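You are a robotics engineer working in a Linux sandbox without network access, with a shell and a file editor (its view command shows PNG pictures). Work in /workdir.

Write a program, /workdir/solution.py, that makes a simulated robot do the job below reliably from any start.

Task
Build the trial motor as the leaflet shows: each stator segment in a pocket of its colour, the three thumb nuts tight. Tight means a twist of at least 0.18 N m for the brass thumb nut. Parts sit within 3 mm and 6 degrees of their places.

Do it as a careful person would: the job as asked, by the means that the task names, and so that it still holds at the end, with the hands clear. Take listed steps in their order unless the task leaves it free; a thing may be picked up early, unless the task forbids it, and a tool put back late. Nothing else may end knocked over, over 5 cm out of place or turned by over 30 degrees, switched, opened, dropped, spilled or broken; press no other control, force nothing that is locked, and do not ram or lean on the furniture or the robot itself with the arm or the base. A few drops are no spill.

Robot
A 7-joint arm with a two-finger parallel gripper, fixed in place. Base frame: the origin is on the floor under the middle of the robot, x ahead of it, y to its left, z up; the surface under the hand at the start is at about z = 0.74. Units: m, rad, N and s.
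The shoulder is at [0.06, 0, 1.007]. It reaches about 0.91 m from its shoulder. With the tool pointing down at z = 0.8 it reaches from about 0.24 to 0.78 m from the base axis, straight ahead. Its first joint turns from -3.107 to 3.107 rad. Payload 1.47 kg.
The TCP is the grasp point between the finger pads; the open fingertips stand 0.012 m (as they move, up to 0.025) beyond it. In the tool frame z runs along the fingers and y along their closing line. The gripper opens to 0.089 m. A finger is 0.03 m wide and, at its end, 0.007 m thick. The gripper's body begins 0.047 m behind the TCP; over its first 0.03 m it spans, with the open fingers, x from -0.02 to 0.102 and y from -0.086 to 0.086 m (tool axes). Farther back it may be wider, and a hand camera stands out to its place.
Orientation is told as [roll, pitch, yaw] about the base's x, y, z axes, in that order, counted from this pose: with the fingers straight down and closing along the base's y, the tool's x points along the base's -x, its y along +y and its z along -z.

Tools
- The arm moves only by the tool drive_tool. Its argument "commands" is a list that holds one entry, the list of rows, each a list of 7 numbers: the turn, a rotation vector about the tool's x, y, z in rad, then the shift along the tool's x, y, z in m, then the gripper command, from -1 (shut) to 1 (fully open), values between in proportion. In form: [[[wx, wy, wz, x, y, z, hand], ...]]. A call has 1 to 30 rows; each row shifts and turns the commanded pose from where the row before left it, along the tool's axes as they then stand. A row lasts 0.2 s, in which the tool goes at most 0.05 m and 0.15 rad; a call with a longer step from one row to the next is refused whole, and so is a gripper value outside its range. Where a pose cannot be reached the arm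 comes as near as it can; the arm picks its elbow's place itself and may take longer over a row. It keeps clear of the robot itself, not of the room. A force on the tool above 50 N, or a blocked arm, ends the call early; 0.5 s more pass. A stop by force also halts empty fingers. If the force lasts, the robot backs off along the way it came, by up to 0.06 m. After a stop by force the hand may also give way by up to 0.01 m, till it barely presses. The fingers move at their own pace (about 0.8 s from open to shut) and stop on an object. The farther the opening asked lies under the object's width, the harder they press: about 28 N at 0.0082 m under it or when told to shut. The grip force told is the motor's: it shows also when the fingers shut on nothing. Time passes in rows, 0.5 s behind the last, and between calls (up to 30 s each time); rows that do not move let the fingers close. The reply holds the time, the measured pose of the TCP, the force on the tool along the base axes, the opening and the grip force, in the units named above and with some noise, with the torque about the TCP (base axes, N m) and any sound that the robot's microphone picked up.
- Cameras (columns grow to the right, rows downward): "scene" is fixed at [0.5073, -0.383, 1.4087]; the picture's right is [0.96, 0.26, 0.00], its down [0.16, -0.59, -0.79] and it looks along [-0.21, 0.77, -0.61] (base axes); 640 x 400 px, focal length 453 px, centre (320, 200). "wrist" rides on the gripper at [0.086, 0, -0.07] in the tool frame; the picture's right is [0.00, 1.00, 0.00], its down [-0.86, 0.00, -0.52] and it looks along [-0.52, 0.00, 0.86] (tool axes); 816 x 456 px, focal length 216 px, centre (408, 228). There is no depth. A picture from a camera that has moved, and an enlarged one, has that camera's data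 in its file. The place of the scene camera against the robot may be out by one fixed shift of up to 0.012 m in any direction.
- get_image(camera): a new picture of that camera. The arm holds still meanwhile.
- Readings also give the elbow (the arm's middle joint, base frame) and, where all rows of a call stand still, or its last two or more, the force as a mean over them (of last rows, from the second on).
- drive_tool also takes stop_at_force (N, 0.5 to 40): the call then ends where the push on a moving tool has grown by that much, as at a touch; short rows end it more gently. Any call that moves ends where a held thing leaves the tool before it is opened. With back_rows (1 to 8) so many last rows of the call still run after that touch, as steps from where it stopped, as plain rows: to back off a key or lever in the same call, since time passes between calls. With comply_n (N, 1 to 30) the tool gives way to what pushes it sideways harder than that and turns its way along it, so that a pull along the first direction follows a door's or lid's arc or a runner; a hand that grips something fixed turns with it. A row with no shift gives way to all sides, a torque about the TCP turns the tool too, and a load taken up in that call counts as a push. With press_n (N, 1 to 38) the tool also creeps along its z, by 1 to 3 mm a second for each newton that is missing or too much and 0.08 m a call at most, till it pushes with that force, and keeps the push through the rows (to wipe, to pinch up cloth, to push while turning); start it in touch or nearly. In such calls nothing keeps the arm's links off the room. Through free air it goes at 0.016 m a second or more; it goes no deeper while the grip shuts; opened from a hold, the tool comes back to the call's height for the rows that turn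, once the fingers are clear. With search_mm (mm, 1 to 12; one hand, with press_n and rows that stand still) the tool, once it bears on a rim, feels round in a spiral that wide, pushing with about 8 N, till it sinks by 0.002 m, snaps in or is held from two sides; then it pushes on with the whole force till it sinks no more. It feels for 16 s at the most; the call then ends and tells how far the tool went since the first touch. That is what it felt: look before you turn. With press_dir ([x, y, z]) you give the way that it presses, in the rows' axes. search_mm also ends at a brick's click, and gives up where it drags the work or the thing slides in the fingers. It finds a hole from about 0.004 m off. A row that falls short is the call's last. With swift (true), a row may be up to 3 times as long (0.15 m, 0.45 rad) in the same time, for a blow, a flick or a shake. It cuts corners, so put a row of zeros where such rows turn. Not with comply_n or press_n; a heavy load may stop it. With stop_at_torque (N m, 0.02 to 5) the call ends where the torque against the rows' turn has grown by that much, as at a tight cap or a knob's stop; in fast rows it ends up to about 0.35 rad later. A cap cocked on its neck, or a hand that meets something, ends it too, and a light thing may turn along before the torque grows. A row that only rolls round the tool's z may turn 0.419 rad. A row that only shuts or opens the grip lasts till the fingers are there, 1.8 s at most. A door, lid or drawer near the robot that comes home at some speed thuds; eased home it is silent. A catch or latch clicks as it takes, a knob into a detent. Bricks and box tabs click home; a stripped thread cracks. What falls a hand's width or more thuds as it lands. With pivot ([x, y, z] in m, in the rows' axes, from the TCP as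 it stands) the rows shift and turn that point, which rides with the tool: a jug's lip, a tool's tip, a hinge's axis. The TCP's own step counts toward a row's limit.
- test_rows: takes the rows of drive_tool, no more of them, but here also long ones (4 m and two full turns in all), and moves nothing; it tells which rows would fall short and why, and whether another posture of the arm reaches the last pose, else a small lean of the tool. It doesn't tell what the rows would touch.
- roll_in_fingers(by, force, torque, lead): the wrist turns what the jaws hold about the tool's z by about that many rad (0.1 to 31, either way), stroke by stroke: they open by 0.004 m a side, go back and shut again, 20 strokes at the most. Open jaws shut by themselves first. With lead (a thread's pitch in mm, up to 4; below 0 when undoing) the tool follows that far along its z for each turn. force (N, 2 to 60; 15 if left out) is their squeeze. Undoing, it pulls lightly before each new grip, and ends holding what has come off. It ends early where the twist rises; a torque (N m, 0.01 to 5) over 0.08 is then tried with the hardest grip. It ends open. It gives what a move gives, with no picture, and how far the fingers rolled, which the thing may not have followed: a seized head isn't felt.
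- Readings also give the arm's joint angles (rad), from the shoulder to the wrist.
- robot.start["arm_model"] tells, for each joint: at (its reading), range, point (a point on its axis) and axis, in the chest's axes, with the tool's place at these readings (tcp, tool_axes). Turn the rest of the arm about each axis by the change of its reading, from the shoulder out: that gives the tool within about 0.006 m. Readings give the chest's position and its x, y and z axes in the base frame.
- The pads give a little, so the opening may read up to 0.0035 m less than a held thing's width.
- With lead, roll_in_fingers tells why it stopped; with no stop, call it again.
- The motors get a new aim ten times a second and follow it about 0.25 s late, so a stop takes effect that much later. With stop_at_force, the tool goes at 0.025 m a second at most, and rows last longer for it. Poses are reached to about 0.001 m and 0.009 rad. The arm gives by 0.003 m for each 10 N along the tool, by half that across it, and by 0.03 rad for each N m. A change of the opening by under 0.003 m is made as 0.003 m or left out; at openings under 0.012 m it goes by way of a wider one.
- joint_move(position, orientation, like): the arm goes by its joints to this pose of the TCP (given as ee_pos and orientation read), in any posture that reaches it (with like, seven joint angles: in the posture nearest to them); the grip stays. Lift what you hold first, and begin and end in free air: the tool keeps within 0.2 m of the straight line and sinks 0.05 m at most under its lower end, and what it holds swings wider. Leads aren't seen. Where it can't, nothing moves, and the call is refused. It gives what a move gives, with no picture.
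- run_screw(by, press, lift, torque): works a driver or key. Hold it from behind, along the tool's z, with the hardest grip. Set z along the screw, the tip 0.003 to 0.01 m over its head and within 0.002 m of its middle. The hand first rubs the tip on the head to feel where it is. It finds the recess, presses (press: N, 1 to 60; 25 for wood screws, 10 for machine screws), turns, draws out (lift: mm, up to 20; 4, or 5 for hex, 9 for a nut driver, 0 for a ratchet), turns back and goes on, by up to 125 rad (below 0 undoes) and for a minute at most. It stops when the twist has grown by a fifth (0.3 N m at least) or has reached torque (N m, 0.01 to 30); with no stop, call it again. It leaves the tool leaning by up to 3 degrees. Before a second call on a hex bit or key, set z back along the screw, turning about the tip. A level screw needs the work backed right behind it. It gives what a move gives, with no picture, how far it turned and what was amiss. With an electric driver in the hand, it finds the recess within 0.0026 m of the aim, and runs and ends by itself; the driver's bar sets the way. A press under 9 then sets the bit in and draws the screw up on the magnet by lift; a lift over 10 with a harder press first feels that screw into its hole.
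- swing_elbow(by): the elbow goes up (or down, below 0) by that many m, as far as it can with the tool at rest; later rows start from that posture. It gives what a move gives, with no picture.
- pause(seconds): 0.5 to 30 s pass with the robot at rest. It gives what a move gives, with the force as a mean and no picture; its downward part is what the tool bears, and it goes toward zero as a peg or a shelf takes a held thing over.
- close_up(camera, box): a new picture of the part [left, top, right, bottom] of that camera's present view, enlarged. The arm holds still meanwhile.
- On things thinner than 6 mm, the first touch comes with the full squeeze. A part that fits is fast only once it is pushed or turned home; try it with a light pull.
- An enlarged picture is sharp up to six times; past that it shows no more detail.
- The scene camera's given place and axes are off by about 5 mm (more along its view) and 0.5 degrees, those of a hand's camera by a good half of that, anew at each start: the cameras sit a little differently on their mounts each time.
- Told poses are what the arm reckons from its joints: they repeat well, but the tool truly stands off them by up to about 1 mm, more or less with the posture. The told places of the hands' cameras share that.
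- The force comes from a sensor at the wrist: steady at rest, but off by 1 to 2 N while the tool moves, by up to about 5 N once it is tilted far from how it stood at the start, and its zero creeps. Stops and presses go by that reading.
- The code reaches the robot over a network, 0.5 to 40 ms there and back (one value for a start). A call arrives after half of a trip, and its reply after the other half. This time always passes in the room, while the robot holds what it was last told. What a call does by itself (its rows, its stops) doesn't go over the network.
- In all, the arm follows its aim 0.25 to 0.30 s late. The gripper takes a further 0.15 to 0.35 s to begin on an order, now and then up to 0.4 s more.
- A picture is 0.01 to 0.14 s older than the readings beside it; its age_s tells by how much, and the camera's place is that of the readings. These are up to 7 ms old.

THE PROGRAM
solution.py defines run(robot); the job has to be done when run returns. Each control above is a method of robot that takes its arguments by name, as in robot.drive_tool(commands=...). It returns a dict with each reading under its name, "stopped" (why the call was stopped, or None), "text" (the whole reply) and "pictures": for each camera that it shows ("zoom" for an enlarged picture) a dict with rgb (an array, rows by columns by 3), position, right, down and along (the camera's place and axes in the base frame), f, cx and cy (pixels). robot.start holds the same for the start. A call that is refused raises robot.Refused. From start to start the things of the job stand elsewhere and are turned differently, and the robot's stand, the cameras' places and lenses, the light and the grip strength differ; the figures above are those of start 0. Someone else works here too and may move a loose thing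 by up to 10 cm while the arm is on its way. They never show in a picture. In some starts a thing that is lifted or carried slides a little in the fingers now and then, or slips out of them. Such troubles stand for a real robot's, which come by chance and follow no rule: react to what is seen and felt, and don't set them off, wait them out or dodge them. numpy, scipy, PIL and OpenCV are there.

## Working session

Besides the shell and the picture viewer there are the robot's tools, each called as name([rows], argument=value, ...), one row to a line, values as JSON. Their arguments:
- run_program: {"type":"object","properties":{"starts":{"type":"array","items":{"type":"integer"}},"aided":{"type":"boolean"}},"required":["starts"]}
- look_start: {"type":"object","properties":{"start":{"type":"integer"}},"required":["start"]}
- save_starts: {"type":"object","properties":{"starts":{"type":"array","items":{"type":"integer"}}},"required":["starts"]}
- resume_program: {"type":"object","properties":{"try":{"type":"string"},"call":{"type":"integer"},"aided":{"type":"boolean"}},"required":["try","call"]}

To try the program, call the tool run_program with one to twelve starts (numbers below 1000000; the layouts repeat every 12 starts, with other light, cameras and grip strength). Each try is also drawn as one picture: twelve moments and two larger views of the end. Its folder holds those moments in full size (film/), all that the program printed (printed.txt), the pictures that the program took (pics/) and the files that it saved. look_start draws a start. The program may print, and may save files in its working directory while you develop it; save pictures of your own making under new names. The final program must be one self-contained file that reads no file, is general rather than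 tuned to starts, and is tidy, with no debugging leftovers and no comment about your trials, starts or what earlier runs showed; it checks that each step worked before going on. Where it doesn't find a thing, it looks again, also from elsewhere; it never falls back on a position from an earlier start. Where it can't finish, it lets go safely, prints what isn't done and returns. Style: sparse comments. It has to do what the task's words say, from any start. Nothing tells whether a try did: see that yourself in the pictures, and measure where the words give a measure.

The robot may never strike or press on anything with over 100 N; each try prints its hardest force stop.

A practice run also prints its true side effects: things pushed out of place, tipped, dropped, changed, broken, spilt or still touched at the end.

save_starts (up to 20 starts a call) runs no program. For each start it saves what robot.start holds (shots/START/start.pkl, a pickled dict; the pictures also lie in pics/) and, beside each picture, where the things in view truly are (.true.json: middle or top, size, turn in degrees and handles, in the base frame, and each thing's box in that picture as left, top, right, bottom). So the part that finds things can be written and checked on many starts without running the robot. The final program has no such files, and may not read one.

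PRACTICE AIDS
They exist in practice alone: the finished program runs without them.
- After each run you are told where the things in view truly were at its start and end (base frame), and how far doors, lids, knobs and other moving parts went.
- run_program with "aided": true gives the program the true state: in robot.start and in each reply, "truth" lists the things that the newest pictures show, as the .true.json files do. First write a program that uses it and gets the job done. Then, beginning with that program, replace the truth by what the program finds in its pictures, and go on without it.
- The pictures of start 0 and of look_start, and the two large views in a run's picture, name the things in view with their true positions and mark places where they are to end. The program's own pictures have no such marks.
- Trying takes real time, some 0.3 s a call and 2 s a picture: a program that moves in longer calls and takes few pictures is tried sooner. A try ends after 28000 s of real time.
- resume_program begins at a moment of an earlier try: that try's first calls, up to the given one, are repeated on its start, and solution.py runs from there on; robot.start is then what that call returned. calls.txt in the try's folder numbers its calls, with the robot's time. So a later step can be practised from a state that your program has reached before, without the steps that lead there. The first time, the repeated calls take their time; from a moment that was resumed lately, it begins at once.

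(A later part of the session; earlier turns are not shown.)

```bash
cd /workdir; cat src/a_head.py src/b_shapes.py src/c_view.py
```

```text
"""Builds the trial motor step by step as its leaflet shows, guided by the wrist camera and by touch."""
import re
from contextlib import suppress
from dataclasses import dataclass, replace

import cv2
import numpy as np
from scipy.ndimage import gaussian_filter1d, maximum_filter1d
from scipy.optimize import least_squares
from scipy.spatial import ConvexHull, cKDTree
from scipy.spatial.distance import cdist
from scipy.spatial.transform import Rotation

MM = 1e-3
TAU = 2 * np.pi
EX, EY, UP = np.eye(3)
FLAT = np.array([1., 1., 0.])
DOWN = np.diag([-1., 1., -1.])
TABLE_GUESS = .74
CAMERA_AT = np.array([.086, 0., -.07])


class Trouble(Exception):
    """A step did not work out."""


class Missing(Exception):
    """A part is nowhere to be seen."""


def rot(v):
    return Rotation.from_rotvec(np.asarray(v, float)).as_matrix()


def rotvec(R):
    return Rotation.from_matrix(R).as_rotvec()


def norm(v):
    return np.linalg.norm(v, axis=-1)


def unit(v):
    return v / np.maximum(norm(v), 1e-12)[..., None]


def wrap(a, period=TAU):
    return (a + period / 2) % period - period / 2


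def heading(a):
    return np.stack([np.cos(a), np.sin(a), np.zeros_like(a, float)], -1)


def bearing_of(v):
    return np.arctan2(v[1], v[0])


@dataclass
class Pose:
    p: np.ndarray
    R: np.ndarray

    def __matmul__(self, other):
        return Pose(self.p + self.R @ other.p, self.R @ other.R)

    def __call__(self, points):
        return np.asarray(points) @ self.R.T + self.p

    def __add__(self, shift):
        return Pose(self.p + shift, self.R)

    def inv(self):
        return Pose(-self.R.T @ self.p, self.R.T)

    @property
    def yaw(self):
        return bearing_of(self.R[:, 0])

    @property
    def tilt(self):
        return np.arccos(min(1., abs(self.R[2, 2])))


def upright(p, yaw=0.):
    return Pose(np.array(p, float), rot(yaw * UP))


ORIGIN = upright([0, 0, 0])


# ---------------------------------------------------------------- outlines of the parts
# An outline has a row for each edge sample: point, tangent, outward direction, and the mix of
# (red, green, blue, chroma) that is higher inside than outside; all zero takes either sense.

ANY = np.zeros(4)
LIGHT = np.array([.4, .2, .4, 0.])
GREY = np.array([.9, -.6, .4, -.5])
VIVID = np.array([0., 0., 0., 1.])
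BRASS = np.array([1., 0., -.8, 0.])
STEEL = np.array([-.5, 0., .8, -.5])
PAINT = {'red': np.array([.8, -1., .2, 0.]), 'yellow': np.array([.4, .5, -.9, 0.]),
         'blue': np.array([-.5, -.4, .9, 0.])}
STUD_RADIUS = .067
POCKET_RADIUS = .0409
THIRDS, NINTHS = np.arange(3) * TAU / 3, np.arange(9) * TAU / 9
LEAFLET_WIDTH, LEAFLET_LENGTH, LEAFLET_SLOPE = .42, .297, np.radians(62)


def samples(P, T, N, mix):
    return np.hstack([np.broadcast_to(x, (len(P), x.shape[-1])) for x in (P, T, N, mix)])


def line(a, b, outward, mix, step=1.6):
    a, b = np.array(a) * MM, np.array(b) * MM
    n = max(2, round(norm(b - a) / step / MM))
    return samples(a + np.outer((np.arange(n) + .7) / (n + .4), b - a), unit(b - a), np.array(outward, float), mix)


def polygon(corners, z, mix, step=1.6):
    c = np.c_[corners, np.full(len(corners), z)]
    return np.vstack([line(a, b, unit(np.cross(b - a, UP)), mix, step) for a, b in zip(c, np.roll(c, -1, 0))])


def arc(r, z, mix, n=36, about=0., half=np.pi, x=0.):
    a = about + half * ((np.arange(n) + .5) * 2 / n - 1)
    return samples((r * heading(a) + [x, 0, z]) * MM, heading(a + TAU / 4), heading(a), mix)


def flanks(r, z0, z1, eye, mix, step=1.6):
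    off = np.arccos(min(1., r * MM / max(norm(eye[:2]), 1e-6)))
    out = [heading(bearing_of(eye) + s * off) for s in (-1, 1)]
    return [line(r * d + z0 * UP, r * d + z1 * UP, d, mix, step) for d in out] if off > .9 else []


def moved(rows, pose):
    return np.hstack([pose(rows[:, :3]), rows[:, 3:6] @ pose.R.T, rows[:, 6:9] @ pose.R.T, rows[:, 9:]])


def turned(rows, a):
    return moved(rows, upright([0, 0, 0], a))


def unhidden(rows, eye, r, top):
    """Drops the samples that lie behind a cylinder round the part's axis."""
    P = rows[:, :3]
    d = (eye - P) * (np.maximum(top * MM - P[:, 2], 0) / np.maximum(eye[2] - P[:, 2], 1e-6))[:, None]
    t = np.clip(-(P * d * FLAT).sum(1) / np.maximum((d * d * FLAT).sum(1), 1e-12), 0, 1)
    return rows[(norm((P + t[:, None] * d) * FLAT) > r * MM) | (P[:, 2] >= top * MM)]


def half_width(y):
    return 13.25 + .364 * y


def segment_outline(colour):
    mix = PAINT[colour]
    caps = [[(-half_width(a), a), (half_width(a), a), (half_width(b), b), (-half_width(b), b)]
            for a, b in ((5.2, 15), (-15, -10.5))]
    tops = [polygon(c, 44, mix) for c in caps]

    def outline(eye):
        rows = list(tops)
        for s in (-1, 1):
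            if (eye - [s * .01325, 0, 0]) @ [s * .94, -.342, 0] > .3 * norm(eye - .04 * UP):
                for a, b in ((7, 15), (-15, -12.2)):
                    for z, m in ((36, mix), (0, ANY)):
                        rows.append(line([s * half_width(a), a, z], [s * half_width(b), b, z], -UP, m))
                for y, out in ((6.7, 1), (-12, -1)):
                    rows.append(line([s * half_width(y), y, 2], [s * half_width(y), y, 35], out * EY, mix, 4))
        return np.vstack(rows)
    return outline


class Wedge:
    """A block of a segment, with the edges of its faces; the faces named in joined lie against other blocks."""
    FACES = {'in': (0, 1, 5, 4), 'out': (2, 3, 7, 6), 'left': (3, 0, 4, 7), 'right': (1, 2, 6, 5),
             'foot': (3, 2, 1, 0), 'top': (4, 5, 6, 7)}

    def __init__(self, ys, zs, mix, joined=(), inset=0., step=2.):
        corners = np.array([(s * (half_width(y) - inset), y, z) for z in zs
                            for s, y in ((-1, ys[0]), (1, ys[0]), (1, ys[1]), (-1, ys[1]))])
        faces = list(self.FACES.values())
        self.normals = np.array([unit(np.cross(*np.diff(corners[list(f[:3])], axis=0))) for f in faces])
        self.levels = (self.normals * corners[[f[0] for f in faces]]).sum(1) * MM
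        self.free = np.array([name not in joined for name in self.FACES])
        rows, self.sides = [], []
        for i, face in enumerate(faces):
            for a, b in zip(face, face[1:] + face[:1]):
                j = next(k for k, other in enumerate(faces) if k != i and a in other and b in other)
                if mix.any() or self.free[j]:
                    rows.append(line(corners[a], corners[b], unit(np.cross(corners[b] - corners[a], self.normals[i])), mix, step))
                    self.sides += [(i, j)] * len(rows[-1])
        self.rows, self.sides = np.vstack(rows), np.array(self.sides)

    def outline(self, eye):
        facing = self.normals @ eye - self.levels
        front = self.free & (facing > .12 * norm(eye))
        return self.rows[front[self.sides[:, 0]] & ~front[self.sides[:, 1]]]

    def hides(self, P, eye):
        rate = (eye - P) @ self.normals.T
        t = (self.levels - .3 * MM - P @ self.normals.T) / (rate + 1e-12)
        return np.where(rate < 0, t, 0).max(1) < np.where(rate > 0, t, 1).min(1)


def fallen_segment_outline(colour):
    mix = PAINT[colour]
    blocks = [Wedge((5.2, 15), (36, 44), mix, ['foot']), Wedge((-15, -10.5), (36, 44), mix, ['foot']),
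              Wedge((5.2, 6.7), (0, 36), mix, ['top', 'out'], step=4), Wedge((-12, -10.5), (0, 36), mix, ['top', 'in'], step=4),
              Wedge((6.7, 15), (0, 36), ANY, ['top', 'in'], step=3), Wedge((-15, -12), (0, 36), ANY, ['top', 'out'], step=3)]
    coil = Wedge((-10.5, 5.2), (3, 41), ANY, inset=1.5)

    def outline(eye):
        rows = np.vstack([b.outline(eye) for b in blocks])
        return rows[~np.any([b.hides(rows[:, :3], eye) for b in blocks + [coil]], 0)]
    return outline


def bearing_outline(eye):
    return np.vstack([arc(13.1, 16, -LIGHT, 48), arc(8.8, 16, LIGHT, 28),
                      arc(15.8, 15.8, GREY, 20, bearing_of(-eye), 1.5)])


def spacer_outline(eye):
    near, steep = bearing_of(eye), norm(eye[:2]) < .012
    rows = [arc(7.4, 15.6, LIGHT, 22, near + np.pi, 1.5), arc(3.6, 14.7, -LIGHT, 8, near + np.pi, 1.2),
            arc(7.45, 15.6 if steep else .4, LIGHT, 22, near, 1.4)]
    return np.vstack(rows + flanks(7.5, 1, 15, eye, LIGHT, 2.5))


def rotor_outline(eye):
    if norm(eye[:2]) < .035 and eye[2] < .215:
        return np.vstack([unhidden(arc(22.5, 50, np.array([-.7, 2., -1.3, 0.]), 140), eye, 6.5, 118), arc(6, 117, STEEL, 16)])
    disc = unhidden(arc(22.5, 50, BRASS, 64), eye, 7, 118)
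    over = min(110., 50 + 15 * max(eye[2] - .05, .01) / max(norm(eye[:2]), .01))
    return np.vstack([disc, arc(5.1, 118, ANY, 10, bearing_of(-eye), 1.5)]
                     + flanks(6, 51, over, eye, -BRASS, max(2., (over - 50) / 8)))


def behind_drum(P, eye, r, z0, z1):
    d = eye - P
    t0, t1 = np.sort((np.array([[z0 + .3], [z1 - .3]]) * MM - P[:, 2]) / (d[:, 2] + 1e-12), 0).clip(0, 1)
    t = np.clip(-(P * d * FLAT).sum(1) / (d * d * FLAT).sum(1).clip(1e-12), t0, t1)
    return (t1 > t0) & (norm((P + t[:, None] * d) * FLAT) < (r - .3) * MM)


def turned_outline(drums, bore, mix, step=1.5):
    """The outline from any side of a part that is a stack of drums, each given by its radius and its two ends."""
    def outline(eye):
        rows = []
        for r, z0, z1 in drums:
            rows += flanks(r, z0 + .5, z1 - .5, eye, mix, step)
            for z, out in ((z0, -1), (z1, 1)):
                rim = arc(r, z, mix, round(TAU * r / step))
                side, face = ((eye - rim[:, :3]) * rim[:, 6:9]).sum(1) > 0, (eye[2] - z * MM) * out > 0
                rim[:, 8] = out
                rim[side & face, 9:] = ANY
                rows.append(rim[side | face])
        rows = np.vstack(rows)
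        P = rows[:, :3]
        rows[np.any([behind_drum(P, 2 * P - eye, *d) for d in drums], 0), 9:] = ANY
        holes = [arc(bore, z - .5 * out, -mix, 14) for z, out in ((drums[0][1], -1), (drums[-1][2], 1))
                 if (eye[2] - z * MM) * out > .4 * norm(eye)]
        return np.vstack([rows[~np.any([behind_drum(P, eye, *d) for d in drums], 0)]] + holes)
    return outline


nut_outline = turned_outline([(7.6, 0, 6.1), (13.35, 6.1, 15.7)], 3.3, BRASS)
shaded_nut_outline = turned_outline([(7.6, 0, 5.7), (12.85, 5.7, 16)], 4., BRASS)


def mirror_band(eye, r, z0, z1, step, ends, half=.85):
    """A lying drum of polished steel mirrors the table, but for a band that lies between the eye and the sky."""
    middle = bearing_of(unit(eye * FLAT) - EX)
    rows = [line(r * heading(a) + (z0 + 1) * UP, r * heading(a) + (z1 - 1) * UP, heading(a + s * TAU / 4), GREY, step)
            for s in (-1, 1) for a in [middle + s * half]]
    for z, out in ends:
        rows.append(arc(r, z, GREY, int(r) // 3 * 2 + 1, middle, .9 * half))
        rows[-1][:, 6:9] = out * UP
    return np.vstack(rows)


def fallen_rotor_outline(eye):
    body = mirror_band(eye, 24, 20, 50, 2.5, [(20, -1), (50, 1)])
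    body = body[abs(body[:, :3] @ unit(np.cross(eye, UP))) > .0065]
    shaft = np.vstack([mirror_band(eye, 6, 52, 118, 3.5, [(118, 1)]), mirror_band(eye, 6, 0, 18, 3.5, [(0, -1)])])
    hidden = .024 * (eye[2] - .035) / norm(eye[:2])
    return np.vstack([body, shaft[(shaft[:, 2] > .05 + max(0., -hidden)) | (shaft[:, 2] < .02 - max(0., hidden))]])


def fallen_bearing_outline(eye):
    seal = [arc(13.1, 15.5 if eye[2] > 0 else .5, -LIGHT, 16)] if abs(eye[2] - .008) > .25 * norm(eye) else []
    return np.vstack([mirror_band(eye, 16, 0, 16, 3, [(.15, -1), (15.85, 1)], .95)] + seal)


def silhouette(r, height, eye, mix, n, half=np.pi, hole=False):
    """The edge of a plate round a stud's place, which is its top edge on the far side."""
    rows = arc(r, 0, mix, n, 0, half, STUD_RADIUS / MM)
    rows[:, 2] = height * MM * ((((eye - rows[:, :3]) * rows[:, 6:9]).sum(1) < 0) != hole)
    return rows


def thrice(third, eye):
    return np.vstack([turned(third(rot(-a * UP) @ eye), a) for a in THIRDS])


def ring_outline(eye):
    tracks = [arc(r + 1.56 * s, 11.1, s * BRASS, 5, 0, .85) for r in (35.9, 41.9, 47.9) for s in (-1, 1)]
    post = turned(arc(3.25, 16.9, np.array([0., 1., -.3, 0.]), 12, x=42), TAU / 6)
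    rows = thrice(lambda e: np.vstack(tracks + [post, silhouette(9, 3.3, e, np.array([0., -1., 0., 0.]), 12, 2.)]), eye)
    return unhidden(rows, eye, 53, 11)


def shield_outline(eye):
    def arm(e):
        sides = [line([27, 8 * s, z], [55, 8 * s, z], s * EY, GREY, 5) for s in (-1, 1) for z in [6 * (s * e[1] < .008)]]
        return np.vstack(sides + [silhouette(9.75, 5.9, e, GREY, 16, 2.),
                                  arc(3.5, 6, -LIGHT, 8, bearing_of(e - STUD_RADIUS * EX), 1.5, STUD_RADIUS / MM)])
    far = bearing_of(-eye)
    return np.vstack([unhidden(thrice(arm, eye), eye, 22, 18), arc(22, 17.6, LIGHT, 12, far, 1.3),
                      arc(17.5, 18, ANY, 12, far + np.pi, 1.2), arc(16.45, 16.7, ANY, 12, far, 1.2)])


def black_square(half, z):
    """The edges of a plate that lie on the far side, where its top borders on the table."""
    rows = polygon(half * np.array([(-1, -1), (1, -1), (1, 1), (-1, 1)]), z, np.array([0., -1., 0., 0.]), 6)
    return lambda eye: rows[((eye - rows[:, :3]) * rows[:, 6:9]).sum(1) < 0]


plate_outline, stand_base_outline = black_square(90, 10), black_square(35, 5)


def stand_outline(eye):
    return np.vstack([arc(22, 27.5, LIGHT, 30, bearing_of(-eye), 1.6), arc(6.9, 27, -LIGHT, 12), stand_base_outline(eye)])


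RIM_MARKS = np.vstack([turned(polygon([(58.1, -10), (63, -10), (63, 10), (58.1, 10)], 44.3, VIVID, 4), k * TAU / 9)
                       for k in range(9)])
FLOOR_MARKS = np.vstack([turned(polygon([(36.1, -6.9), (49.8, -6.9), (49.8, 6.9), (36.1, 6.9)], 30.3, VIVID, 5), k * TAU / 9)
                         for k in range(9)])


def housing_outline(eye):
    P = FLOOR_MARKS[:, :3]
    at_rim = P + (eye - P) * (.044 - P[:, 2:]) / (eye[2] - P[:, 2:])
    clear = (norm(at_rim[:, :2]) < .055) & (norm((at_rim - P)[:, :2]) < .009)
    return np.vstack([RIM_MARKS, FLOOR_MARKS[clear], arc(64.1, 44, LIGHT, 40, bearing_of(-eye), 1.4)])


def stud_outline(eye):
    return thrice(lambda e: np.vstack([arc(6.5, 43, LIGHT, 12, 0, 1.2, 67), arc(2, 108.5, ANY, 6, x=67)]), eye)


LEAFLET_RISE = LEAFLET_LENGTH * np.array([0, np.cos(LEAFLET_SLOPE), np.sin(LEAFLET_SLOPE)])
LEAFLET_EDGE = np.vstack([line(-LEAFLET_WIDTH / 2 / MM * EX, LEAFLET_WIDTH / 2 / MM * EX, -EY, GREY, 15)]
                         + [line(x * EX, x * EX + .4 * LEAFLET_RISE / MM, np.sign(x) * EX, GREY, 15)
                            for x in (-LEAFLET_WIDTH / 2 / MM, LEAFLET_WIDTH / 2 / MM)])


# ---------------------------------------------------------------- the room that things take, as surface points

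def drum(r, z0, z1, x=0., hollow=0.):
    circles = [(q, z1) for q in np.arange(r, hollow, -4)] + [(r, z) for z in np.arange(z0, z1, 6)]
    return np.vstack([arc(q, z, ANY, 4 * int(.36 * q + 1), x=x)[:, :3] for q, z in circles])


def sheet(corner, a, b, step):
    u, v = np.meshgrid(*(np.linspace(0, 1, int(norm(np.array(e)) / step) + 2) for e in (a, b)))
    return (np.array(corner) + np.outer(u, a) + np.outer(v, b)) * MM


def threefold(points):
    return np.vstack([points @ rot(a * UP).T for a in THIRDS])


SEGMENT_BODY = np.array([(u * half_width(y), y, z) for y in np.linspace(-15, 15, 8) for u in np.linspace(-1, 1, 8)
                         for z in np.linspace(0, 44, 9) if abs(u) == 1 or abs(y) == 15 or z in (0, 44)]) * MM
RING_BODY = np.vstack([drum(53, 0, 11, hollow=28), threefold(drum(9, 0, 4, 67)), threefold(drum(3.3, 11, 17, -42))])
SHIELD_BODY = np.vstack([drum(22, 0, 18), threefold(np.vstack([
    drum(9.8, 0, 6, 67), sheet([22, -8, 6], 36 * EX, 16 * EY, 5), sheet([22, -2, 11], 22 * EX, 4 * EY, 5)]))])
HOUSING_BODY = np.vstack([drum(64, 10, 44, hollow=55), threefold(drum(3, 44, 108.5, 67)), threefold(drum(6.5, 25, 43, 67))])
NUT_BODY = np.vstack([drum(7.8, 0, 0), drum(13.4, 6, 15.6)])
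ROTOR_BODY = np.vstack([drum(6, 0, 118), drum(24, 20, 50), drum(24, 20, 20)])
STAND_BODY = np.vstack([drum(22, 5, 28), sheet([-35, -35, 7], 70 * EX, 70 * EY, 5)])
PLATE_BODY = sheet([-90, -90, 10], 180 * EX, 180 * EY, 6)
LEAFLET_BODY = sheet(-LEAFLET_WIDTH / 2 / MM * EX, LEAFLET_WIDTH / MM * EX, LEAFLET_RISE / MM, 9)


# ---------------------------------------------------------------- pictures

class View:
    """A picture with its camera, corrected for the mount's error and the colour cast."""

    def __init__(self, pic, mount=np.zeros(6), gain=1.):
        self.img = pic['rgb']
        self.size = np.array(self.img.shape[1::-1])
        self.f, self.c = pic['f'], np.array([pic['cx'], pic['cy']]) - .5
        u, _, v = np.linalg.svd(np.array([pic['right'], pic['down'], pic['along']]).T)
        self.told = Pose(np.array(pic['position'], float), u @ v)
        self.screens, self.least_shown = (), .45
        self.remount(mount)
        self.recolour(gain)

    def recolour(self, gain):
        rgb = self.img[..., :3] * np.float32(gain)
        self.img = np.dstack([rgb, np.ptp(rgb, axis=2)]).astype(np.float32)
        self.masks = classify(self.img)

    def remount(self, mount):
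        self.cam = self.told @ Pose(mount[:3], rot(mount[3:6]))
        self.eye = self.cam.p

    def project(self, P):
        q = (P - self.eye) @ self.cam.R
        return self.f * q[..., :2] / np.maximum(q[..., 2:], 1e-3) + self.c

    def at_height(self, uv, z):
        uv = np.asarray(uv, float)
        d = np.concatenate([(uv - self.c) / self.f, np.ones(uv.shape[:-1] + (1,))], -1) @ self.cam.R.T
        return self.eye + d * (z - self.eye[2]) / np.minimum(d[..., 2:], -.05)

    def pixel(self, P):
        return max((P - self.eye) @ self.cam.R[:, 2], .02) / self.f

    def colours(self, uv, img=None):
        m = uv.reshape(-1, uv.shape[-2], 2).astype(np.float32)
        out = cv2.remap(self.img if img is None else img, m, None, cv2.INTER_LINEAR, borderMode=cv2.BORDER_REPLICATE)
        return out.reshape(*uv.shape[:-1], -1)

    def shows(self, P, margin=3):
        """Which points lie in the picture and not behind the hand."""
        uv = self.project(P)
        ok = ((uv > margin) & (uv < self.size - 1 - margin)).all(-1)
        for frame, lo, hi in self.screens:
            e = frame(self.eye)
            d = frame(P) - e + 1e-12
            a, b = (lo - e) / d, (hi - e) / d
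            enter, leave = np.minimum(a, b).max(-1), np.maximum(a, b).min(-1)
            ok &= (enter > leave) | (enter > 1) | (leave < 0)
        return ok

    def place(self, outline, pose):
        rows = outline(pose.inv()(self.eye))
        P = pose(rows[:, :3])
        uv = self.project(P)
        t = unit(self.project(P + 1e-4 * rows[:, 3:6] @ pose.R.T) - uv)
        n = t[:, ::-1] * [1, -1]
        n *= np.sign(((self.project(P + 1e-4 * rows[:, 6:9] @ pose.R.T) - uv) * n).sum(1) + 1e-12)[:, None]
        return rows, P, uv, n

    def search(self, outline, poses, span, step):
        """Coarse match: slides each pose over a square of the table plane and gives the best."""
        g = np.arange(-span, span + step / 2, step)
        shifts = np.stack(np.meshgrid(g, g, [0.]), -1).reshape(-1, 3)
        gap = max(1.2, .8 * step / self.pixel(poses[0].p))
        img = cv2.GaussianBlur(self.img, (0, 0), gap / 2) if gap > 2 else self.img
        best = (-1., poses[0])
        for pose in poses:
            rows, P, uv, n = self.place(outline, pose)
            keep = np.flatnonzero(self.shows(P))[::1 + len(P) // 130]
            if len(keep) < 8:
                continue
            at, mix = self.project(P[keep] + shifts[:, None]), rows[keep, 9:]
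            d = self.colours(at - gap * n[keep], img) - self.colours(at + gap * n[keep], img)
            score = np.tanh(contrast(d, mix) / 30).sum(1) / max(len(keep), .6 * min(len(P), 130))
            if score.max() > best[0]:
                best = (score.max(), pose + shifts[score.argmax()])
        return best

    def stands_out(self, outline, pose):
        """The share of an outline that has grey just inside and the table just outside."""
        _, P, uv, n = self.place(outline, pose)
        step = n * .003 / self.pixel(pose.p)
        inside, outside = (self.colours(uv + s * step, self.masks[m].astype(np.float32))[:, 0] for s, m in ((-1, 'neutral'), (1, 'table')))
        shown = self.shows(P)
        return (inside * outside)[shown].sum() / max(shown.sum(), .8 * len(P))

    def edges(self, outline, pose, reach):
        """Finds the picture's edge across each visible sample."""
        rows, P, uv, n = self.place(outline, pose)
        total, keep = len(P), self.shows(P)
        rows, uv, n = rows[keep], uv[keep], n[keep]
        if len(uv) < 8:
            return None
        reach = max(1.5, reach / self.pixel(pose.p))
        s = np.arange(-np.ceil(reach) - 3, np.ceil(reach) + 3.1, .5)
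        across = uv[:, None] + s[:, None] * n[:, None]
        profile = sum(self.colours(across + k * (n[:, ::-1] * [1, -1])[:, None]) for k in (-1.2, 0, 1.2)) / 3
        drop = -6 * gaussian_filter1d(profile, 1.8, axis=1, order=1, mode='nearest')
        force = contrast(drop.transpose(1, 0, 2), rows[:, 9:]).T
        peak = (force >= np.roll(force, 1, 1)) & (force > np.roll(force, -1, 1)) & (force > 7) & (abs(s) <= reach)
        i = (peak * np.sqrt(abs(force)) * np.exp(-(s / reach) ** 2)).argmax(1).clip(1, len(s) - 2)
        k = np.arange(len(i))
        a, b, c = force[k, i - 1], force[k, i], force[k, i + 1]
        offset = s[i] + .25 * np.clip((a - c) / np.minimum(a - 2 * b + c, -1e-6), -2, 2)
        ok = peak[k, i]
        return rows[ok, :3], (uv + offset[:, None] * n)[ok], n[ok], max(len(uv), self.least_shown * total)


def contrast(d, mix):
    signed = (d * mix).sum(-1)
    return signed if mix.any(1).all() else np.where(mix.any(1), signed, .6 * norm(d[..., :3]))


def refine(views, outline, pose, slack, reaches=(2.5, 1.2, .7), frame=np.eye(3)):
    """Fits a pose to the edges; slack is how far it may stray along and about the axes of frame."""
    start, x, slack, score = pose, np.zeros(6), np.array(slack, float), 0.
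    for reach in reaches:
        found = [(v, e) for v in views for e in [v.edges(outline, pose, reach * MM)] if e and len(e[0]) > 5]
        if not found:
            return 0., pose
        for _ in range(4):
            H, g, hits = np.eye(6), -x, 0
            for view, (P, uv, n, _) in found:
                W = pose(P)
                q = (W - view.eye) @ view.cam.R
                miss = ((uv - view.project(W)) * n).sum(1)
                grad = np.c_[n, -(n * q[:, :2]).sum(1) / q[:, 2]] * (view.f / q[:, 2:]) @ view.cam.R.T
                J = np.hstack([grad @ frame, np.cross(W - pose.p, grad) @ frame]) * slack
                fine = max(.7, .3 * MM / view.pixel(pose.p))
                scale = max(.6 * fine, reach * MM / view.pixel(pose.p) / 3.5)
                w = 1 / (1 + (miss / scale) ** 2) ** 2 / fine ** 2
                H, g = H + J.T @ (J * w[:, None]), g + J.T @ (w * miss)
                hits += (abs(miss) < 1.3 * fine).sum()
            x = x + np.linalg.solve(H, g)
            pose = Pose(start.p + frame @ (x * slack)[:3], rot(frame @ (x * slack)[3:]) @ start.R)
        score = hits / sum(e[3] for _, e in found)
    return score, pose


def classify(img):
    r, g, b, chroma = np.moveaxis(img, -1, 0)
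    top = np.maximum(np.maximum(r, g), b)
    green = (g > 1.18 * r) & (g > 1.08 * b)
    warm = (r > 60) & (r > .98 * g) & (g - b > .15 * r)
    return {'table': green, 'other': ~green,
            'red': (r > 60) & (g < .52 * r) & (abs(g - b) < .15 * r),
            'blue': (b > 60) & (b > 1.45 * r) & (b > 1.2 * g),
            'yellow': warm & (g > .58 * r) & (g - b > .26 * r),
            'copper': warm & (g < .62 * r),
            'pale': ~green & (chroma < .24 * top) & (top > 105),
            'neutral': ~green & (chroma < .24 * top + 6)}


def blobs(view, mask, z):
    """Gives the middle, the deepest point and the length of each patch, taken to lie at height z."""
    out = []
    for contour in cv2.findContours(mask.astype(np.uint8), cv2.RETR_LIST, cv2.CHAIN_APPROX_NONE)[0]:
        if len(contour) < 10 or cv2.contourArea(contour, True) > -12:
            continue
        P = view.at_height(contour[:, 0], z)
        (x, y), r = cv2.minEnclosingCircle(P[:, :2].astype(np.float32) * 1000)
        corner = contour[:, 0].min(0) - 1
        filled = np.zeros((np.ptp(contour[:, 0], axis=0) + 3)[::-1], np.uint8)
        cv2.drawContours(filled, [contour - corner], 0, 1, -1)
        deepest = cv2.minMaxLoc(cv2.distanceTransform(filled, cv2.DIST_L2, 5))[3] + corner
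        out.append((np.array([x * MM, y * MM, z]), view.at_height(deepest, z), 2 * r * MM))
    return out


def novelty(before, now, z, wanted):
    """How surely each pixel shows something that an earlier picture from the same place does not; shadows do not count."""
    P = now.at_height(np.stack(np.meshgrid(*map(np.arange, now.size)), -1), z)
    old, new = (cv2.GaussianBlur(img[..., :3], (0, 0), 1.2) for img in (before.colours(before.project(P)), now.img))
    near = np.ones((5, 5), np.uint8)
    change = np.maximum(new - cv2.dilate(old, near), .62 * cv2.erode(old, near) - new).max(-1)
    return np.clip((change - 6) / 16, 0, 1) * (wanted(P) & now.shows(P) & before.shows(P))


def fit_body(views, maps, body, start):
    """The pose in any attitude at which a body covers the most of each view's map, by a random search that narrows."""
    rng, middle = np.random.default_rng(0), body.mean(0)
    sizes = [np.ceil(v.size * v.pixel(start) / .004).astype(int) for v in views]
    maps = [cv2.resize(m.astype(np.float32), size, interpolation=cv2.INTER_AREA) for m, size in zip(maps, sizes)]
    turns, places = Rotation.from_quat(rng.normal(size=(2000, 4))), start + rng.normal(0, .005, (2000, 3))
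    for spread in np.geomspace(1, .1, 12):
        P, score = (body - middle) @ turns.inv().as_matrix() + places[:, None], 0
        for view, values, size in zip(views, maps, sizes):
            cells = np.sort(((view.project(P) + .5) * size / view.size).astype(int).clip(0, size - 1) @ [1, size[0]], 1)
            score = score + (values.ravel()[cells] * (np.diff(cells, prepend=-1) > 0)).sum(1)
        best = np.argsort(-score)[:60].repeat(10)
        steps = spread * rng.normal(size=(2, len(best), 3)) * (np.arange(len(best)) % 10 > 0)[:, None]
        turns, places = Rotation.from_rotvec(.35 * steps[0]) * turns[best], places[best] + .005 * steps[1]
    R = turns[0].as_matrix()
    return score.max() * .004 ** 2 / len(views), Pose(places[0] - R @ middle, R)
```

```bash
cd /workdir; cat src/d_kinds.py src/e_calib.py src/f_arm.py
```

```text
# ---------------------------------------------------------------- the hand and its grasps

OPEN = .089
HAND_DOWN = np.diag([1., -1., -1.])
LEANS = (.35, .6, .8, .96, 1.08)
ALL_ROUND = np.arange(24) * TAU / 24


def hand(yaw, lean=0.):
    """Tool axes with the camera's side along yaw and the fingers leaning that way."""
    return rot(yaw * UP) @ rot(-lean * EY) @ HAND_DOWN


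def tip(width):
    """How far the fingertips stand beyond the TCP at this opening."""
    return np.sqrt(.055 ** 2 - (.03547 - (OPEN - width) / 2) ** 2) - .02974


def hand_boxes(width):
    """Boxes in the tool frame that hold the fingers (the first eight), the gripper, the camera and the wrist."""
    w, t = width / 2, tip(width)
    finger = np.array([[(-.015, w, t - .013), (.015, w + .007, t)], [(-.015, w, t - .032), (.015, w + .0135, t - .013)],
                       [(-.015, w, t - .052), (.015, w + .025, t - .032)], [(-.015, w, -.06), (.015, w + .043, t - .052)]])
    body = [[(-.02, -.052, -.08), (.02, .052, -.047)], [(-.042, -.055, -.26), (.042, .055, -.077)],
            [(.02, -.03, -.11), (.103, .03, -.05)], [(-.067, -.03, -.14), (-.02, .03, -.092)]]
    return np.vstack([finger, np.sort(finger * [1, -1, 1], axis=1), body])


@dataclass
class Grasp:
    """The hand's pose on a part. It suits the motor, or rights a fallen part at one of some leans, or only moves it."""
    pose: Pose
    width: float
    cost: float = 0.
    suits: bool = False
    rights: tuple = ()
    inside: bool = False
    opening: float = OPEN
    doubt: float = 0.


def grasp_at(point, yaw, width, lean=0., edge=0., roll=0., **use):
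    """The fingertips' line passes through point, edge off its middle."""
    R = rot(roll * heading(yaw)) @ hand(yaw, lean)
    return Grasp(Pose(point - R @ [-edge, 0, tip(width)], R), width, **use)


def pinch(middle, yaw, width, tips, low, cost=0., suits=False, roll=0.):
    """A straight grasp with the fingertips at height tips, and leaning ones with the pads' corners at height low."""
    out = [grasp_at(middle + tips * UP, yaw, width, roll=roll, cost=cost, suits=suits)]
    for lean in LEANS:
        edge = .012 * min(1., lean / .6)
        point = middle + (low + (.015 - edge) * np.sin(lean)) * UP
        out.append(grasp_at(point, yaw, width, lean, edge, roll, cost=cost + 2 * lean, suits=suits and low > .07))
    return out


def round_grasps(width, tips, low):
    return [g for a in ALL_ROUND for g in pinch(np.zeros(3), a, width, tips, low, suits=True)]


def block_grasps(body, costs, tips, low):
    """Grasps across a block from several sides, given by their angles in degrees."""
    out = []
    for degrees, cost in costs.items():
        x, y = heading(np.radians([degrees, degrees + 90]))
        gripped = body[body[:, 2] > low]
        along, across = gripped @ x, gripped @ y
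        touch = min((along[abs(across - e) < MM] for e in (across.min(), across.max())), key=np.ptp)
        middle = touch.mean() * x + (across.min() + across.max()) / 2 * y
        out += [g for s in (-1, 1) for g in pinch(middle, bearing_of(s * x), np.ptp(across), tips, low, cost)]
    return out


def segment_grasps():
    costs = {0: 0, 70: 1, 110: 1, 15: 2, 165: 2, 90: 3, 55: 3, 125: 3, 35: 4, 145: 4}
    return [grasp_at(.037 * UP, a, .03, suits=True) for a in (0, np.pi)] + block_grasps(SEGMENT_BODY, costs, .026, .022)


def ring_grasps():
    walls = [a for a in ALL_ROUND if abs(wrap(a, TAU / 3)) > .5]
    return ([grasp_at(.003 * UP, a, .039, suits=True, inside=True) for a in ALL_ROUND]
            + [g for a in walls for s in (-1, 1) for g in pinch(.0415 * heading(a), a + s * TAU / 4, .023, .003, .003, 1)])


def righting(point, width, leans, tilt, edge=0., roll=0., turn=TAU / 4, yaw=0.):
    """Grasps from which the hand swings over to turn a part up, leaving it at most tilt to fall by itself."""
    return [grasp_at(np.array(point), yaw, width, -lean, edge, roll,
                     rights=tuple(a for a in (1.05, .92, .8) if -.05 < turn - lean - a < tilt)) for lean in leans]


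# ---------------------------------------------------------------- the sorts of parts

@dataclass
class Looks:
    """What gives a part away in a picture: patches of a colour, their height and length, and the search round them.
    A token is an edge that settles a doubt between this attitude and another."""
    masks: tuple
    face: float
    lengths: tuple
    span: float
    turns: tuple = (0,)
    good: float = .62
    blurred: bool = False
    token: np.ndarray = None


@dataclass(eq=False)
class Kind:
    """A sort of part as it stands; for a fallen one, rest is the pose of the standing one's frame."""
    name: str
    count: int
    outline: object
    body: np.ndarray
    looks: Looks
    grasps: list = ()
    rest: Pose = None

    def __post_init__(self):
        self.radius, self.height = norm(self.body[:, :2]).max(), self.body[:, 2].max()


KINDS = {k.name: k for k in [
    Kind('housing', 1, housing_outline, HOUSING_BODY, Looks(('pale',), .044, (.09, .2), .012, range(0, 40, 4), .5)),
    Kind('ring', 1, ring_outline, RING_BODY, Looks(('copper',), .012, (.06, .11), .004, range(0, 120, 3), .5), ring_grasps()),
    Kind('shield', 1, shield_outline, SHIELD_BODY, Looks(('pale',), .016, (.07, .18), .008, range(0, 120, 3), .5),
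         round_grasps(.044, .012, .01)),
    Kind('stand', 1, stand_outline, STAND_BODY, Looks(('pale',), .027, (.035, .08), .014, range(0, 90, 6))),
    Kind('rotor', 1, rotor_outline, ROTOR_BODY, Looks(('yellow',), .05, (.034, .07), .01, good=.55), round_grasps(.012, .085, .078)),
    *[Kind(c, 3, segment_outline(c), SEGMENT_BODY, Looks((c,), .044, (.024, .075), .018, range(0, 360, 10), .55), segment_grasps())
      for c in PAINT],
    Kind('bearing', 2, bearing_outline, drum(16, 0, 16), Looks(('pale', 'neutral'), .016, (.014, .045), .006),
         round_grasps(.032, .0095, .003)),
    Kind('nut', 3, nut_outline, NUT_BODY, Looks(('yellow',), .015, (.02, .045), .008), round_grasps(.026, .007, .004)),
    Kind('spacer', 3, spacer_outline, drum(7.5, 0, 16), Looks(('pale',), .012, (.011, .04), .006), round_grasps(.015, .008, .003))]}
LOOSE = [k for k in KINDS.values() if k.grasps]


def fallen(name, down, outline, looks, grasps, costs=None):
    """The kind as it lies with a direction of its own down, in a frame whose x runs to its top end."""
    standing, down = KINDS[name], unit(np.array(down, float))
    x = EX if down[2] == 1 else unit(UP - down[2] * down)
    R = np.array([x, np.cross(-down, x), -down])
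    points = standing.body @ R.T
    rest = Pose(-(points.min(0) + np.ptp(points, axis=0) * FLAT / 2), R)
    body = rest(standing.body)
    low = .3 * body[:, 2].max()
    return Kind(name, standing.count, lambda eye: moved(outline(rest.inv()(eye)), rest), body, looks,
                grasps + block_grasps(body, costs or {}, low, .6 * low), rest)


def fallen_segments(colour):
    outline, looks = fallen_segment_outline(colour), Looks((colour,), .025, (.014, .07), .024, range(0, 360, 10), .55)
    costs = {90: 0, 0: 2, 60: 3, 120: 3, 30: 3, 150: 3}
    cases = [(-EY, righting([.002, 0, .02], .0374, (.35, .55, .7), .33)),
             (EY, righting([.012, 0, .0018], .0364, (.22,), .33, -.015)),
             (UP, righting([0, 0, .03], .03, (.3, .5), .5))]
    cases += [([.94 * s, -.342, 0], righting([.01, -.0022 * s, .0122], .03, (.25, .45), .33, -.015, .349 * s)) for s in (-1, 1)]
    return [fallen(colour, down, outline, looks, grasps, costs) for down, grasps in cases]


def fallen_rotor():
    grasps = [grasp_at(np.array([.018, 0, .018]), 0., .012, -lean, suits=True) for lean in (.52, .6)]
    grasps += [g for a in (0, np.pi) for roll in (0, -.4, .4)
               for g in pinch(-.022 * EX + .008 * np.sin(roll) * heading(a + TAU / 4), a, .048, .016, .012, 3 * abs(roll), roll=roll)]
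    return fallen('rotor', EX, fallen_rotor_outline, Looks(('neutral',), .024, (.06, .16), .024, range(0, 360, 5), .65, True), grasps)


def fallen_nuts():
    """Upside down, from where it is first stood on its rim; on its rim; and leaning on its collar."""
    looks = Looks(('yellow',), .014, (.01, .045), .012, range(0, 360, 10))
    flips = [g for a in ALL_ROUND for g in righting([0, 0, .0049], .026, (.24,), .3, .001, yaw=a)]
    return [fallen('nut', UP, nut_outline, replace(KINDS['nut'].looks, good=.8, token=arc(7.55, 15.7, ANY, 30)), flips, {a: 0 for a in range(0, 180, 30)}),
            fallen('nut', EX, nut_outline, looks, righting([.0023, 0, .0115], .026, (.35, .2), .45, .007), {0: 0, 90: 0}),
            fallen('nut', [6, 0, -5.6], nut_outline, looks, righting([0, 0, .01], .026, (0.,), .3, .008, turn=.82), {0: 0})]


FALLEN = {**{c: fallen_segments(c) for c in PAINT}, 'rotor': [fallen_rotor()], 'nut': fallen_nuts(),
          'bearing': [fallen('bearing', EX, fallen_bearing_outline, Looks(('pale',), .028, (.014, .045), .008, range(0, 180, 6)),
                             [g for a in (0, np.pi) for g in righting([0, 0, .0125], .032, (.4, .25), .4, .007, yaw=a)], {0: 0, 90: 0})],
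          'spacer': [fallen('spacer', EX, turned_outline([(7.5, 0, 16)], 3.6, LIGHT, 1.3),
                            Looks(('pale',), .008, (.014, .04), .006, range(0, 180, 10)),
                            [g for s in (-1, 1) for g in righting([-.003 * s, 0, .0025], .015, (0.,), .55, .015, yaw=np.arccos(s))],
                            {0: 0, 90: 0})]}
AT_FIRST_SIGHT = LOOSE + FALLEN['nut'][:1]
ON_TABLE = (.004, .004, .0003, .001, .001, .2)


@dataclass(eq=False)
class Part:
    kind: Kind
    pose: Pose
    score: float = 1.
    slant: float = 0.

    @property
    def rank(self):
        return KINDS[self.kind.name].radius

    @property
    def points(self):
        return self.pose(self.kind.body)


def stray_part(name, pose):
    """A part that lies anyhow, with grasps across it where it is narrow and its sides are steep."""
    kind = KINDS[name]
    points = pose(kind.body)
    if name in ('ring', 'shield'):
        level = upright(pose([0, 0, kind.looks.face]) - kind.looks.face * UP, pose.yaw)
        grasps = [replace(g, suits=False) for g in kind.grasps]
    else:
        level, grasps = upright(points.min(0) + np.ptp(points, axis=0) * FLAT / 2), []
        body = points - level.p
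        for depth in np.array([.007, .011, .016, .024]).clip(0, .8 * np.ptp(body[:, 2])):
            tips, costs = body[:, 2].max() - depth, {}
            for degrees in range(0, 180, 10):
                across = body @ heading(np.radians(degrees + 90))
                held, lower = body[:, 2] > tips, body[:, 2] > tips - .005
                sides = [body[held & (abs(across - e) < 1.5 * MM)] - e * heading(np.radians(degrees + 90))
                         for e in (across[held].min(), across[held].max())]
                if np.ptp(across[held]) < .062:
                    costs[degrees] = 300 * cdist(*sides).min() + 1000 * (np.ptp(across[lower]) - np.ptp(across[held])) + .03 / depth
            grasps += block_grasps(body, costs, tips, tips)
    grasps = [replace(g, doubt=.01) for g in grasps]
    return Part(Kind(name, 1, None, level.inv()(points), kind.looks, grasps, ORIGIN), level)


def match(view, kind, p, span):
    poses = [upright(p, a) for a in np.radians(kind.looks.turns)]
    rough, pose = view.search(kind.outline, poses, span, max(1.5 * MM, span / 8))
    if rough < .2:
        return Part(kind, pose, 0.)
    score, pose = refine([view], kind.outline, pose, ON_TABLE)
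    if kind.looks.blurred:
        score = view.stands_out(kind.outline, pose)
    if kind.looks.token is not None:
        score *= 1.5 * (refine([view], lambda eye: kind.looks.token, pose, np.full(6, .0005), (.9, .7))[0] > .42)
    return Part(kind, pose, score, norm(unit(pose.p - view.eye)[:2]))


def detect(view, table, kinds, wanted):
    """Finds the parts of these kinds in one picture, at the places that are wanted."""
    found = []
    for kind in kinds:
        looks, tried = kind.looks, []
        for mask in looks.masks:
            for middle, deepest, length in blobs(view, view.masks[mask], table + looks.face):
                p = (deepest if kind.name in ('housing', 'shield') else middle) * FLAT + table * UP
                if looks.lengths[0] < length < looks.lengths[1] and wanted(p) and all(norm(p - t) > looks.span / 2 for t in tried):
                    tried.append(p)
                    found.append(match(view, kind, p, looks.span))
    return [f for f in found if f.score > f.kind.looks.good]


def match_housing(view, p, turns, span):
    """Finds the housing in a picture whose camera is not yet calibrated."""
    poses = [upright(p + dz * UP, a) for a in turns for dz in (-.007, 0, .007)]
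    pose = view.search(housing_outline, poses, span, .002)[1]
    return refine([view], housing_outline, pose, (.01, .01, .01, .02, .02, .1), (3, 2, 1.2, .7))


def calibrate(views, housing, doubt):
    """Fits the camera's mount and the housing's pose together to views from all round; doubt is that of its height."""
    found = []
    for view in views:
        score, pose = match_housing(view, housing.p, [housing.yaw], .02)
        if score > .5:
            found.append((view, view.edges(housing_outline, pose, .7 * MM)))
    if len(found) < 4:
        raise Trouble('the housing is not seen well enough')

    def misses(x):
        pose, out = upright(housing.p + x[6:9], housing.yaw + x[9]), [.3 * x[:6] / .005, x[8:9] / doubt]
        for view, (P, uv, n, _) in found:
            view.remount(x[:6])
            out.append(((uv - view.project(pose(P))) * n).sum(1))
        return np.concatenate(out)

    x = least_squares(misses, np.zeros(10), x_scale=1e-3).x
    fit = least_squares(misses, x, x_scale=1e-3, loss='cauchy', f_scale=.4)
    misses(fit.x)
    return fit.x[:6], upright(housing.p + fit.x[6:9], housing.yaw + fit.x[9])


def find_leaflet(views, housing, facing):
    """Looks for the foot of the standing leaflet beyond the housing."""
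    maps = [cv2.blur(m['pale'] - 1. * m['table'], (5, 5)).astype(np.float32) for m in (v.masks for v in views)]
    rows = LEAFLET_EDGE[::2]
    probes = np.vstack([rows[:, :3] + s * .014 * rows[:, 6:9] for s in (-1, 1)])
    sense = np.repeat([1, -1], len(rows))
    grid = np.stack(np.meshgrid(np.arange(.12, .5, .015), np.arange(-.4, .4, .02), [0.]), -1).reshape(-1, 3)
    places = housing.p + grid @ rot(facing * UP).T
    best = (0., None)
    for yaw in facing - TAU / 4 + np.arange(-.75, .8, .075):
        P = places[:, None] + probes @ rot(yaw * UP).T
        seen = [v.shows(P) for v in views]
        votes = sum(v.colours(v.project(P), m)[..., 0] * s for v, m, s in zip(views, maps, seen))
        score = (votes / np.maximum(sum(seen), 1) * sense).mean(1)
        if score.max() > best[0]:
            best = (score.max(), upright(places[score.argmax()], yaw))
    if best[0] < .35:
        return None
    return refine(views, lambda eye: LEAFLET_EDGE, best[1], (.02, .02, 1e-5, .05, 1e-5, .1), (20, 10, 5, 3))[1]


# ---------------------------------------------------------------- the arm

CAMERA_AXES = np.array([[0, 1, 0], [-.856, 0, -.517], [-.517, 0, .856]]).T
TWIST_LIMIT = 2.8
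LINK_RADIUS = .055
BODY_ROOM = .19


def box_gap(points, boxes):
    """The least distance from the points to the boxes, below zero inside one."""
    near = points[((points > boxes.min((0, 1)) - .03) & (points < boxes.max((0, 1)) + .03)).all(1)]
    d = np.maximum(boxes[:, :1] - near, near - boxes[:, 1:])
    return (norm(np.maximum(d, 0)) + np.minimum(d.max(-1), 0)).min(initial=.03)


def lowest(pose, boxes):
    return pose.p[2] + (boxes * pose.R[2]).min(1).sum(1).min()


def between(a, b, t):
    return Pose(a.p + t * (b.p - a.p), a.R @ rot(t * rotvec(a.R.T @ b.R)))


def apart(a, b):
    return norm(b.p - a.p), norm(rotvec(a.R.T @ b.R))


def straight(a, b, step=.03, turn=.12):
    distance, angle = apart(a, b)
    n = int(max(distance / step, angle / turn)) + 1
    return [between(a, b, (i + 1) / n) for i in range(n)]


class Arm:
    """Keeps track of the commanded pose and turns paths into rows."""

    def __init__(self, robot):
        model = robot.start['arm_model']
        joints = np.array(model['point']) + robot.start['chest position']
        along = np.array(model['tool_axes'][2])
        to_tcp = np.array(model['tcp']) - model['point'][5]
        self.robot, self.shoulder = robot, joints[1]
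        self.span = norm(joints[3] - joints[1]) + norm(joints[5] - joints[3])
        self.length, self.crank = to_tcp @ along, norm(np.cross(to_tcp, along))
        self.lens = robot.start['pictures']['wrist']
        self.asked = OPEN
        self.read(robot.start)
        self.aim = self.pose

    def read(self, reply):
        self.reply = reply
        self.pose = Pose(np.array(reply['ee_pos'], float),
                         Rotation.from_euler('xyz', reply['orientation']).as_matrix() @ DOWN)
        self.width, self.force = reply['gripper_width'], np.array(reply['wrist_force'], float)
        return reply.get('stopped')

    def azimuth(self, p):
        return bearing_of(p - self.shoulder)

    def around(self, azimuth, radius, height):
        return self.shoulder * FLAT + radius * heading(azimuth) + height * UP

    def polar(self, pose):
        """Azimuth, radius, height, lean (two) and the wrist's twist of a pose."""
        az = self.azimuth(pose.p)
        R = rot(-az * UP) @ pose.R
        axis = np.cross(-UP, R[:, 2])
        lean = unit(axis) * np.arctan2(norm(axis), -R[2, 2])
        return np.array([az, norm((pose.p - self.shoulder)[:2]), pose.p[2], *lean[:2],
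                         -bearing_of(rot(-lean) @ R[:, 0])])

    def unpolar(self, c):
        return Pose(self.around(*c[:3]), rot(c[0] * UP) @ rot([c[3], c[4], 0]) @ hand(-c[5]))

    def wrist(self, pose):
        z, out = pose.R[:, 2], heading(self.azimuth(pose.p))
        return pose.p - self.length * z - self.crank * unit(out - (out @ z) * z)

    def links(self, pose):
        """Middles of balls that hold the wrist and the forearm."""
        wrist = self.wrist(pose)
        side, back = heading(self.azimuth(wrist) + TAU / 4), unit(self.shoulder - wrist)
        return wrist + np.array([.03 * side, -.03 * side, .06 * back, .12 * back, .18 * back])

    def spare(self, pose):
        return self.span - norm(self.wrist(pose) - self.shoulder)

    def leeway(self, pose):
        """How much nearer to the robot's body the wrist may come."""
        return (self.wrist(pose) - self.shoulder) @ heading(self.azimuth(pose.p)) - BODY_ROOM

    def reaches(self, pose):
        az, *_, twist = self.polar(pose)
        return self.spare(pose) > .006 and self.leeway(pose) > 0 and abs(twist) + pose.tilt < TWIST_LIMIT and abs(az) < 1.95

    def drawn_in(self, pose):
        """The pose, nearer to the base if it is out of reach."""
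        while self.spare(pose) < .005 and norm((pose.p - self.shoulder)[:2]) > .3:
            pose = pose + -.003 * heading(self.azimuth(pose.p))
        return pose

    def swing(self, a, b, step=.04, turn=.13):
        """A path round the base that starts and ends softly; the hand tips over only in the arm's plane."""
        a, b = self.polar(a), self.polar(b)
        knots = np.array([a, a, b, b])
        if abs(a[4] - b[4]) > .3:
            knots[1:3, 3] = 0.
        d = np.diff(knots, axis=0)
        marks = np.cumsum(np.r_[0, 1e-6 + np.maximum(np.hypot(d[:, 0] * max(a[1], b[1]), d[:, 1]) / step,
                                                     (abs(d[:, 0] - d[:, 5]) + norm(d[:, 3:5])) / turn)])
        n = int(marks[-1])
        steps = np.ones(n + 1) if n < 2 else np.r_[.5, np.ones(n), .5]
        at = np.cumsum(np.r_[0, steps]) / steps.sum() * marks[-1]
        return [self.unpolar(c) for c in np.array([np.interp(at, marks, column) for column in knots.T]).T]

    def follow(self, path, **options):
        """Drives through the poses and tells why it stopped early, if it did."""
        grip = float(np.clip(2 * self.asked / OPEN - 1, -1, 1))
        for i in range(0, len(path), 30):
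            piece = path[i:i + 30]
            steps = [a.inv() @ b for a, b in zip([self.aim] + piece, piece)]
            rows = [[*map(float, rotvec(s.R)), *map(float, s.p), grip] for s in steps]
            stopped = self.read(self.robot.drive_tool(commands=[rows], **options))
            distance, angle = apart(self.pose, piece[-1])
            if not stopped and norm(self.force) < 8 and (distance > .012 or angle > .08) and 'press_n' not in options:
                stopped = 'the arm fell short'
            self.aim = self.pose if stopped or 'press_n' in options else piece[-1]
            if stopped:
                return stopped

    def glide(self, path):
        """Follows a path through free air."""
        stopped = self.follow(path)
        if not stopped and norm(self.force) > 12:
            stopped, self.aim = 'something is in the way', self.pose
        return stopped

    def move(self, goal, step=.03, **options):
        return self.follow(straight(self.aim, goal, step), **options)

    def feel(self, goal, force):
        """Goes slowly towards the goal till something is touched."""
        return self.move(goal, .0025, stop_at_force=force)

    def resync(self):
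        """In free air the commanded pose is the measured one, up to rounding."""
        distance, angle = apart(self.aim, self.pose)
        if distance > .001 or angle > .007:
            self.aim = self.pose

    def settle(self, goal):
        for _ in range(4):
            if abs(goal.p - self.pose.p).max() < .00062 and abs(rotvec(goal.R @ self.pose.R.T)).max() < .007:
                break
            self.aim = self.pose
            stopped = self.glide(straight(self.aim, goal) + [goal])
            if stopped:
                return stopped
        self.aim = goal

    def awry(self):
        """Whether the elbow or the wrist has wandered out of the arm's plane."""
        q = np.abs(self.reply['joint angles'])
        return q[4] > 1.9 or self.pose.tilt < .2 and max(q[2], q[4]) > .5

    def straighten(self):
        """Goes by the joints to a plain posture, with the fingers down at the present height."""
        az, radius, height, _, _, twist = self.polar(self.pose)
        twist = np.clip(twist, -2, 2)
        for higher in (0, .08):
            goal = Pose(self.around(az, np.clip(radius, .4, .52), height + higher), hand(az - twist))
            with suppress(self.robot.Refused):
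                self.read(self.robot.joint_move(position=goal.p.tolist(), like=[float(a) for a in (az, 0, 0, 1.4, 0, 1.4, twist)],
                                                orientation=Rotation.from_matrix(goal.R @ DOWN).as_euler('xyz').tolist()))
                break
        self.aim = self.pose

    def grip(self, width):
        self.asked = min(max(width, 0.), OPEN)
        return self.follow([self.aim])

    def picture(self, point, zoom):
        x, y, z = (self.pose.inv()(point) - CAMERA_AT) @ CAMERA_AXES
        half = np.array([self.lens['cx'], self.lens['cy']])
        middle = np.clip(half + self.lens['f'] * np.array([x, y]) / max(z, .01), half / zoom, 2 * half - half / zoom)
        box = [int(round(v)) for v in (*(middle - half / zoom), *(middle + half / zoom))]
        return self.robot.close_up(camera='wrist', box=box)['pictures']['zoom']
```

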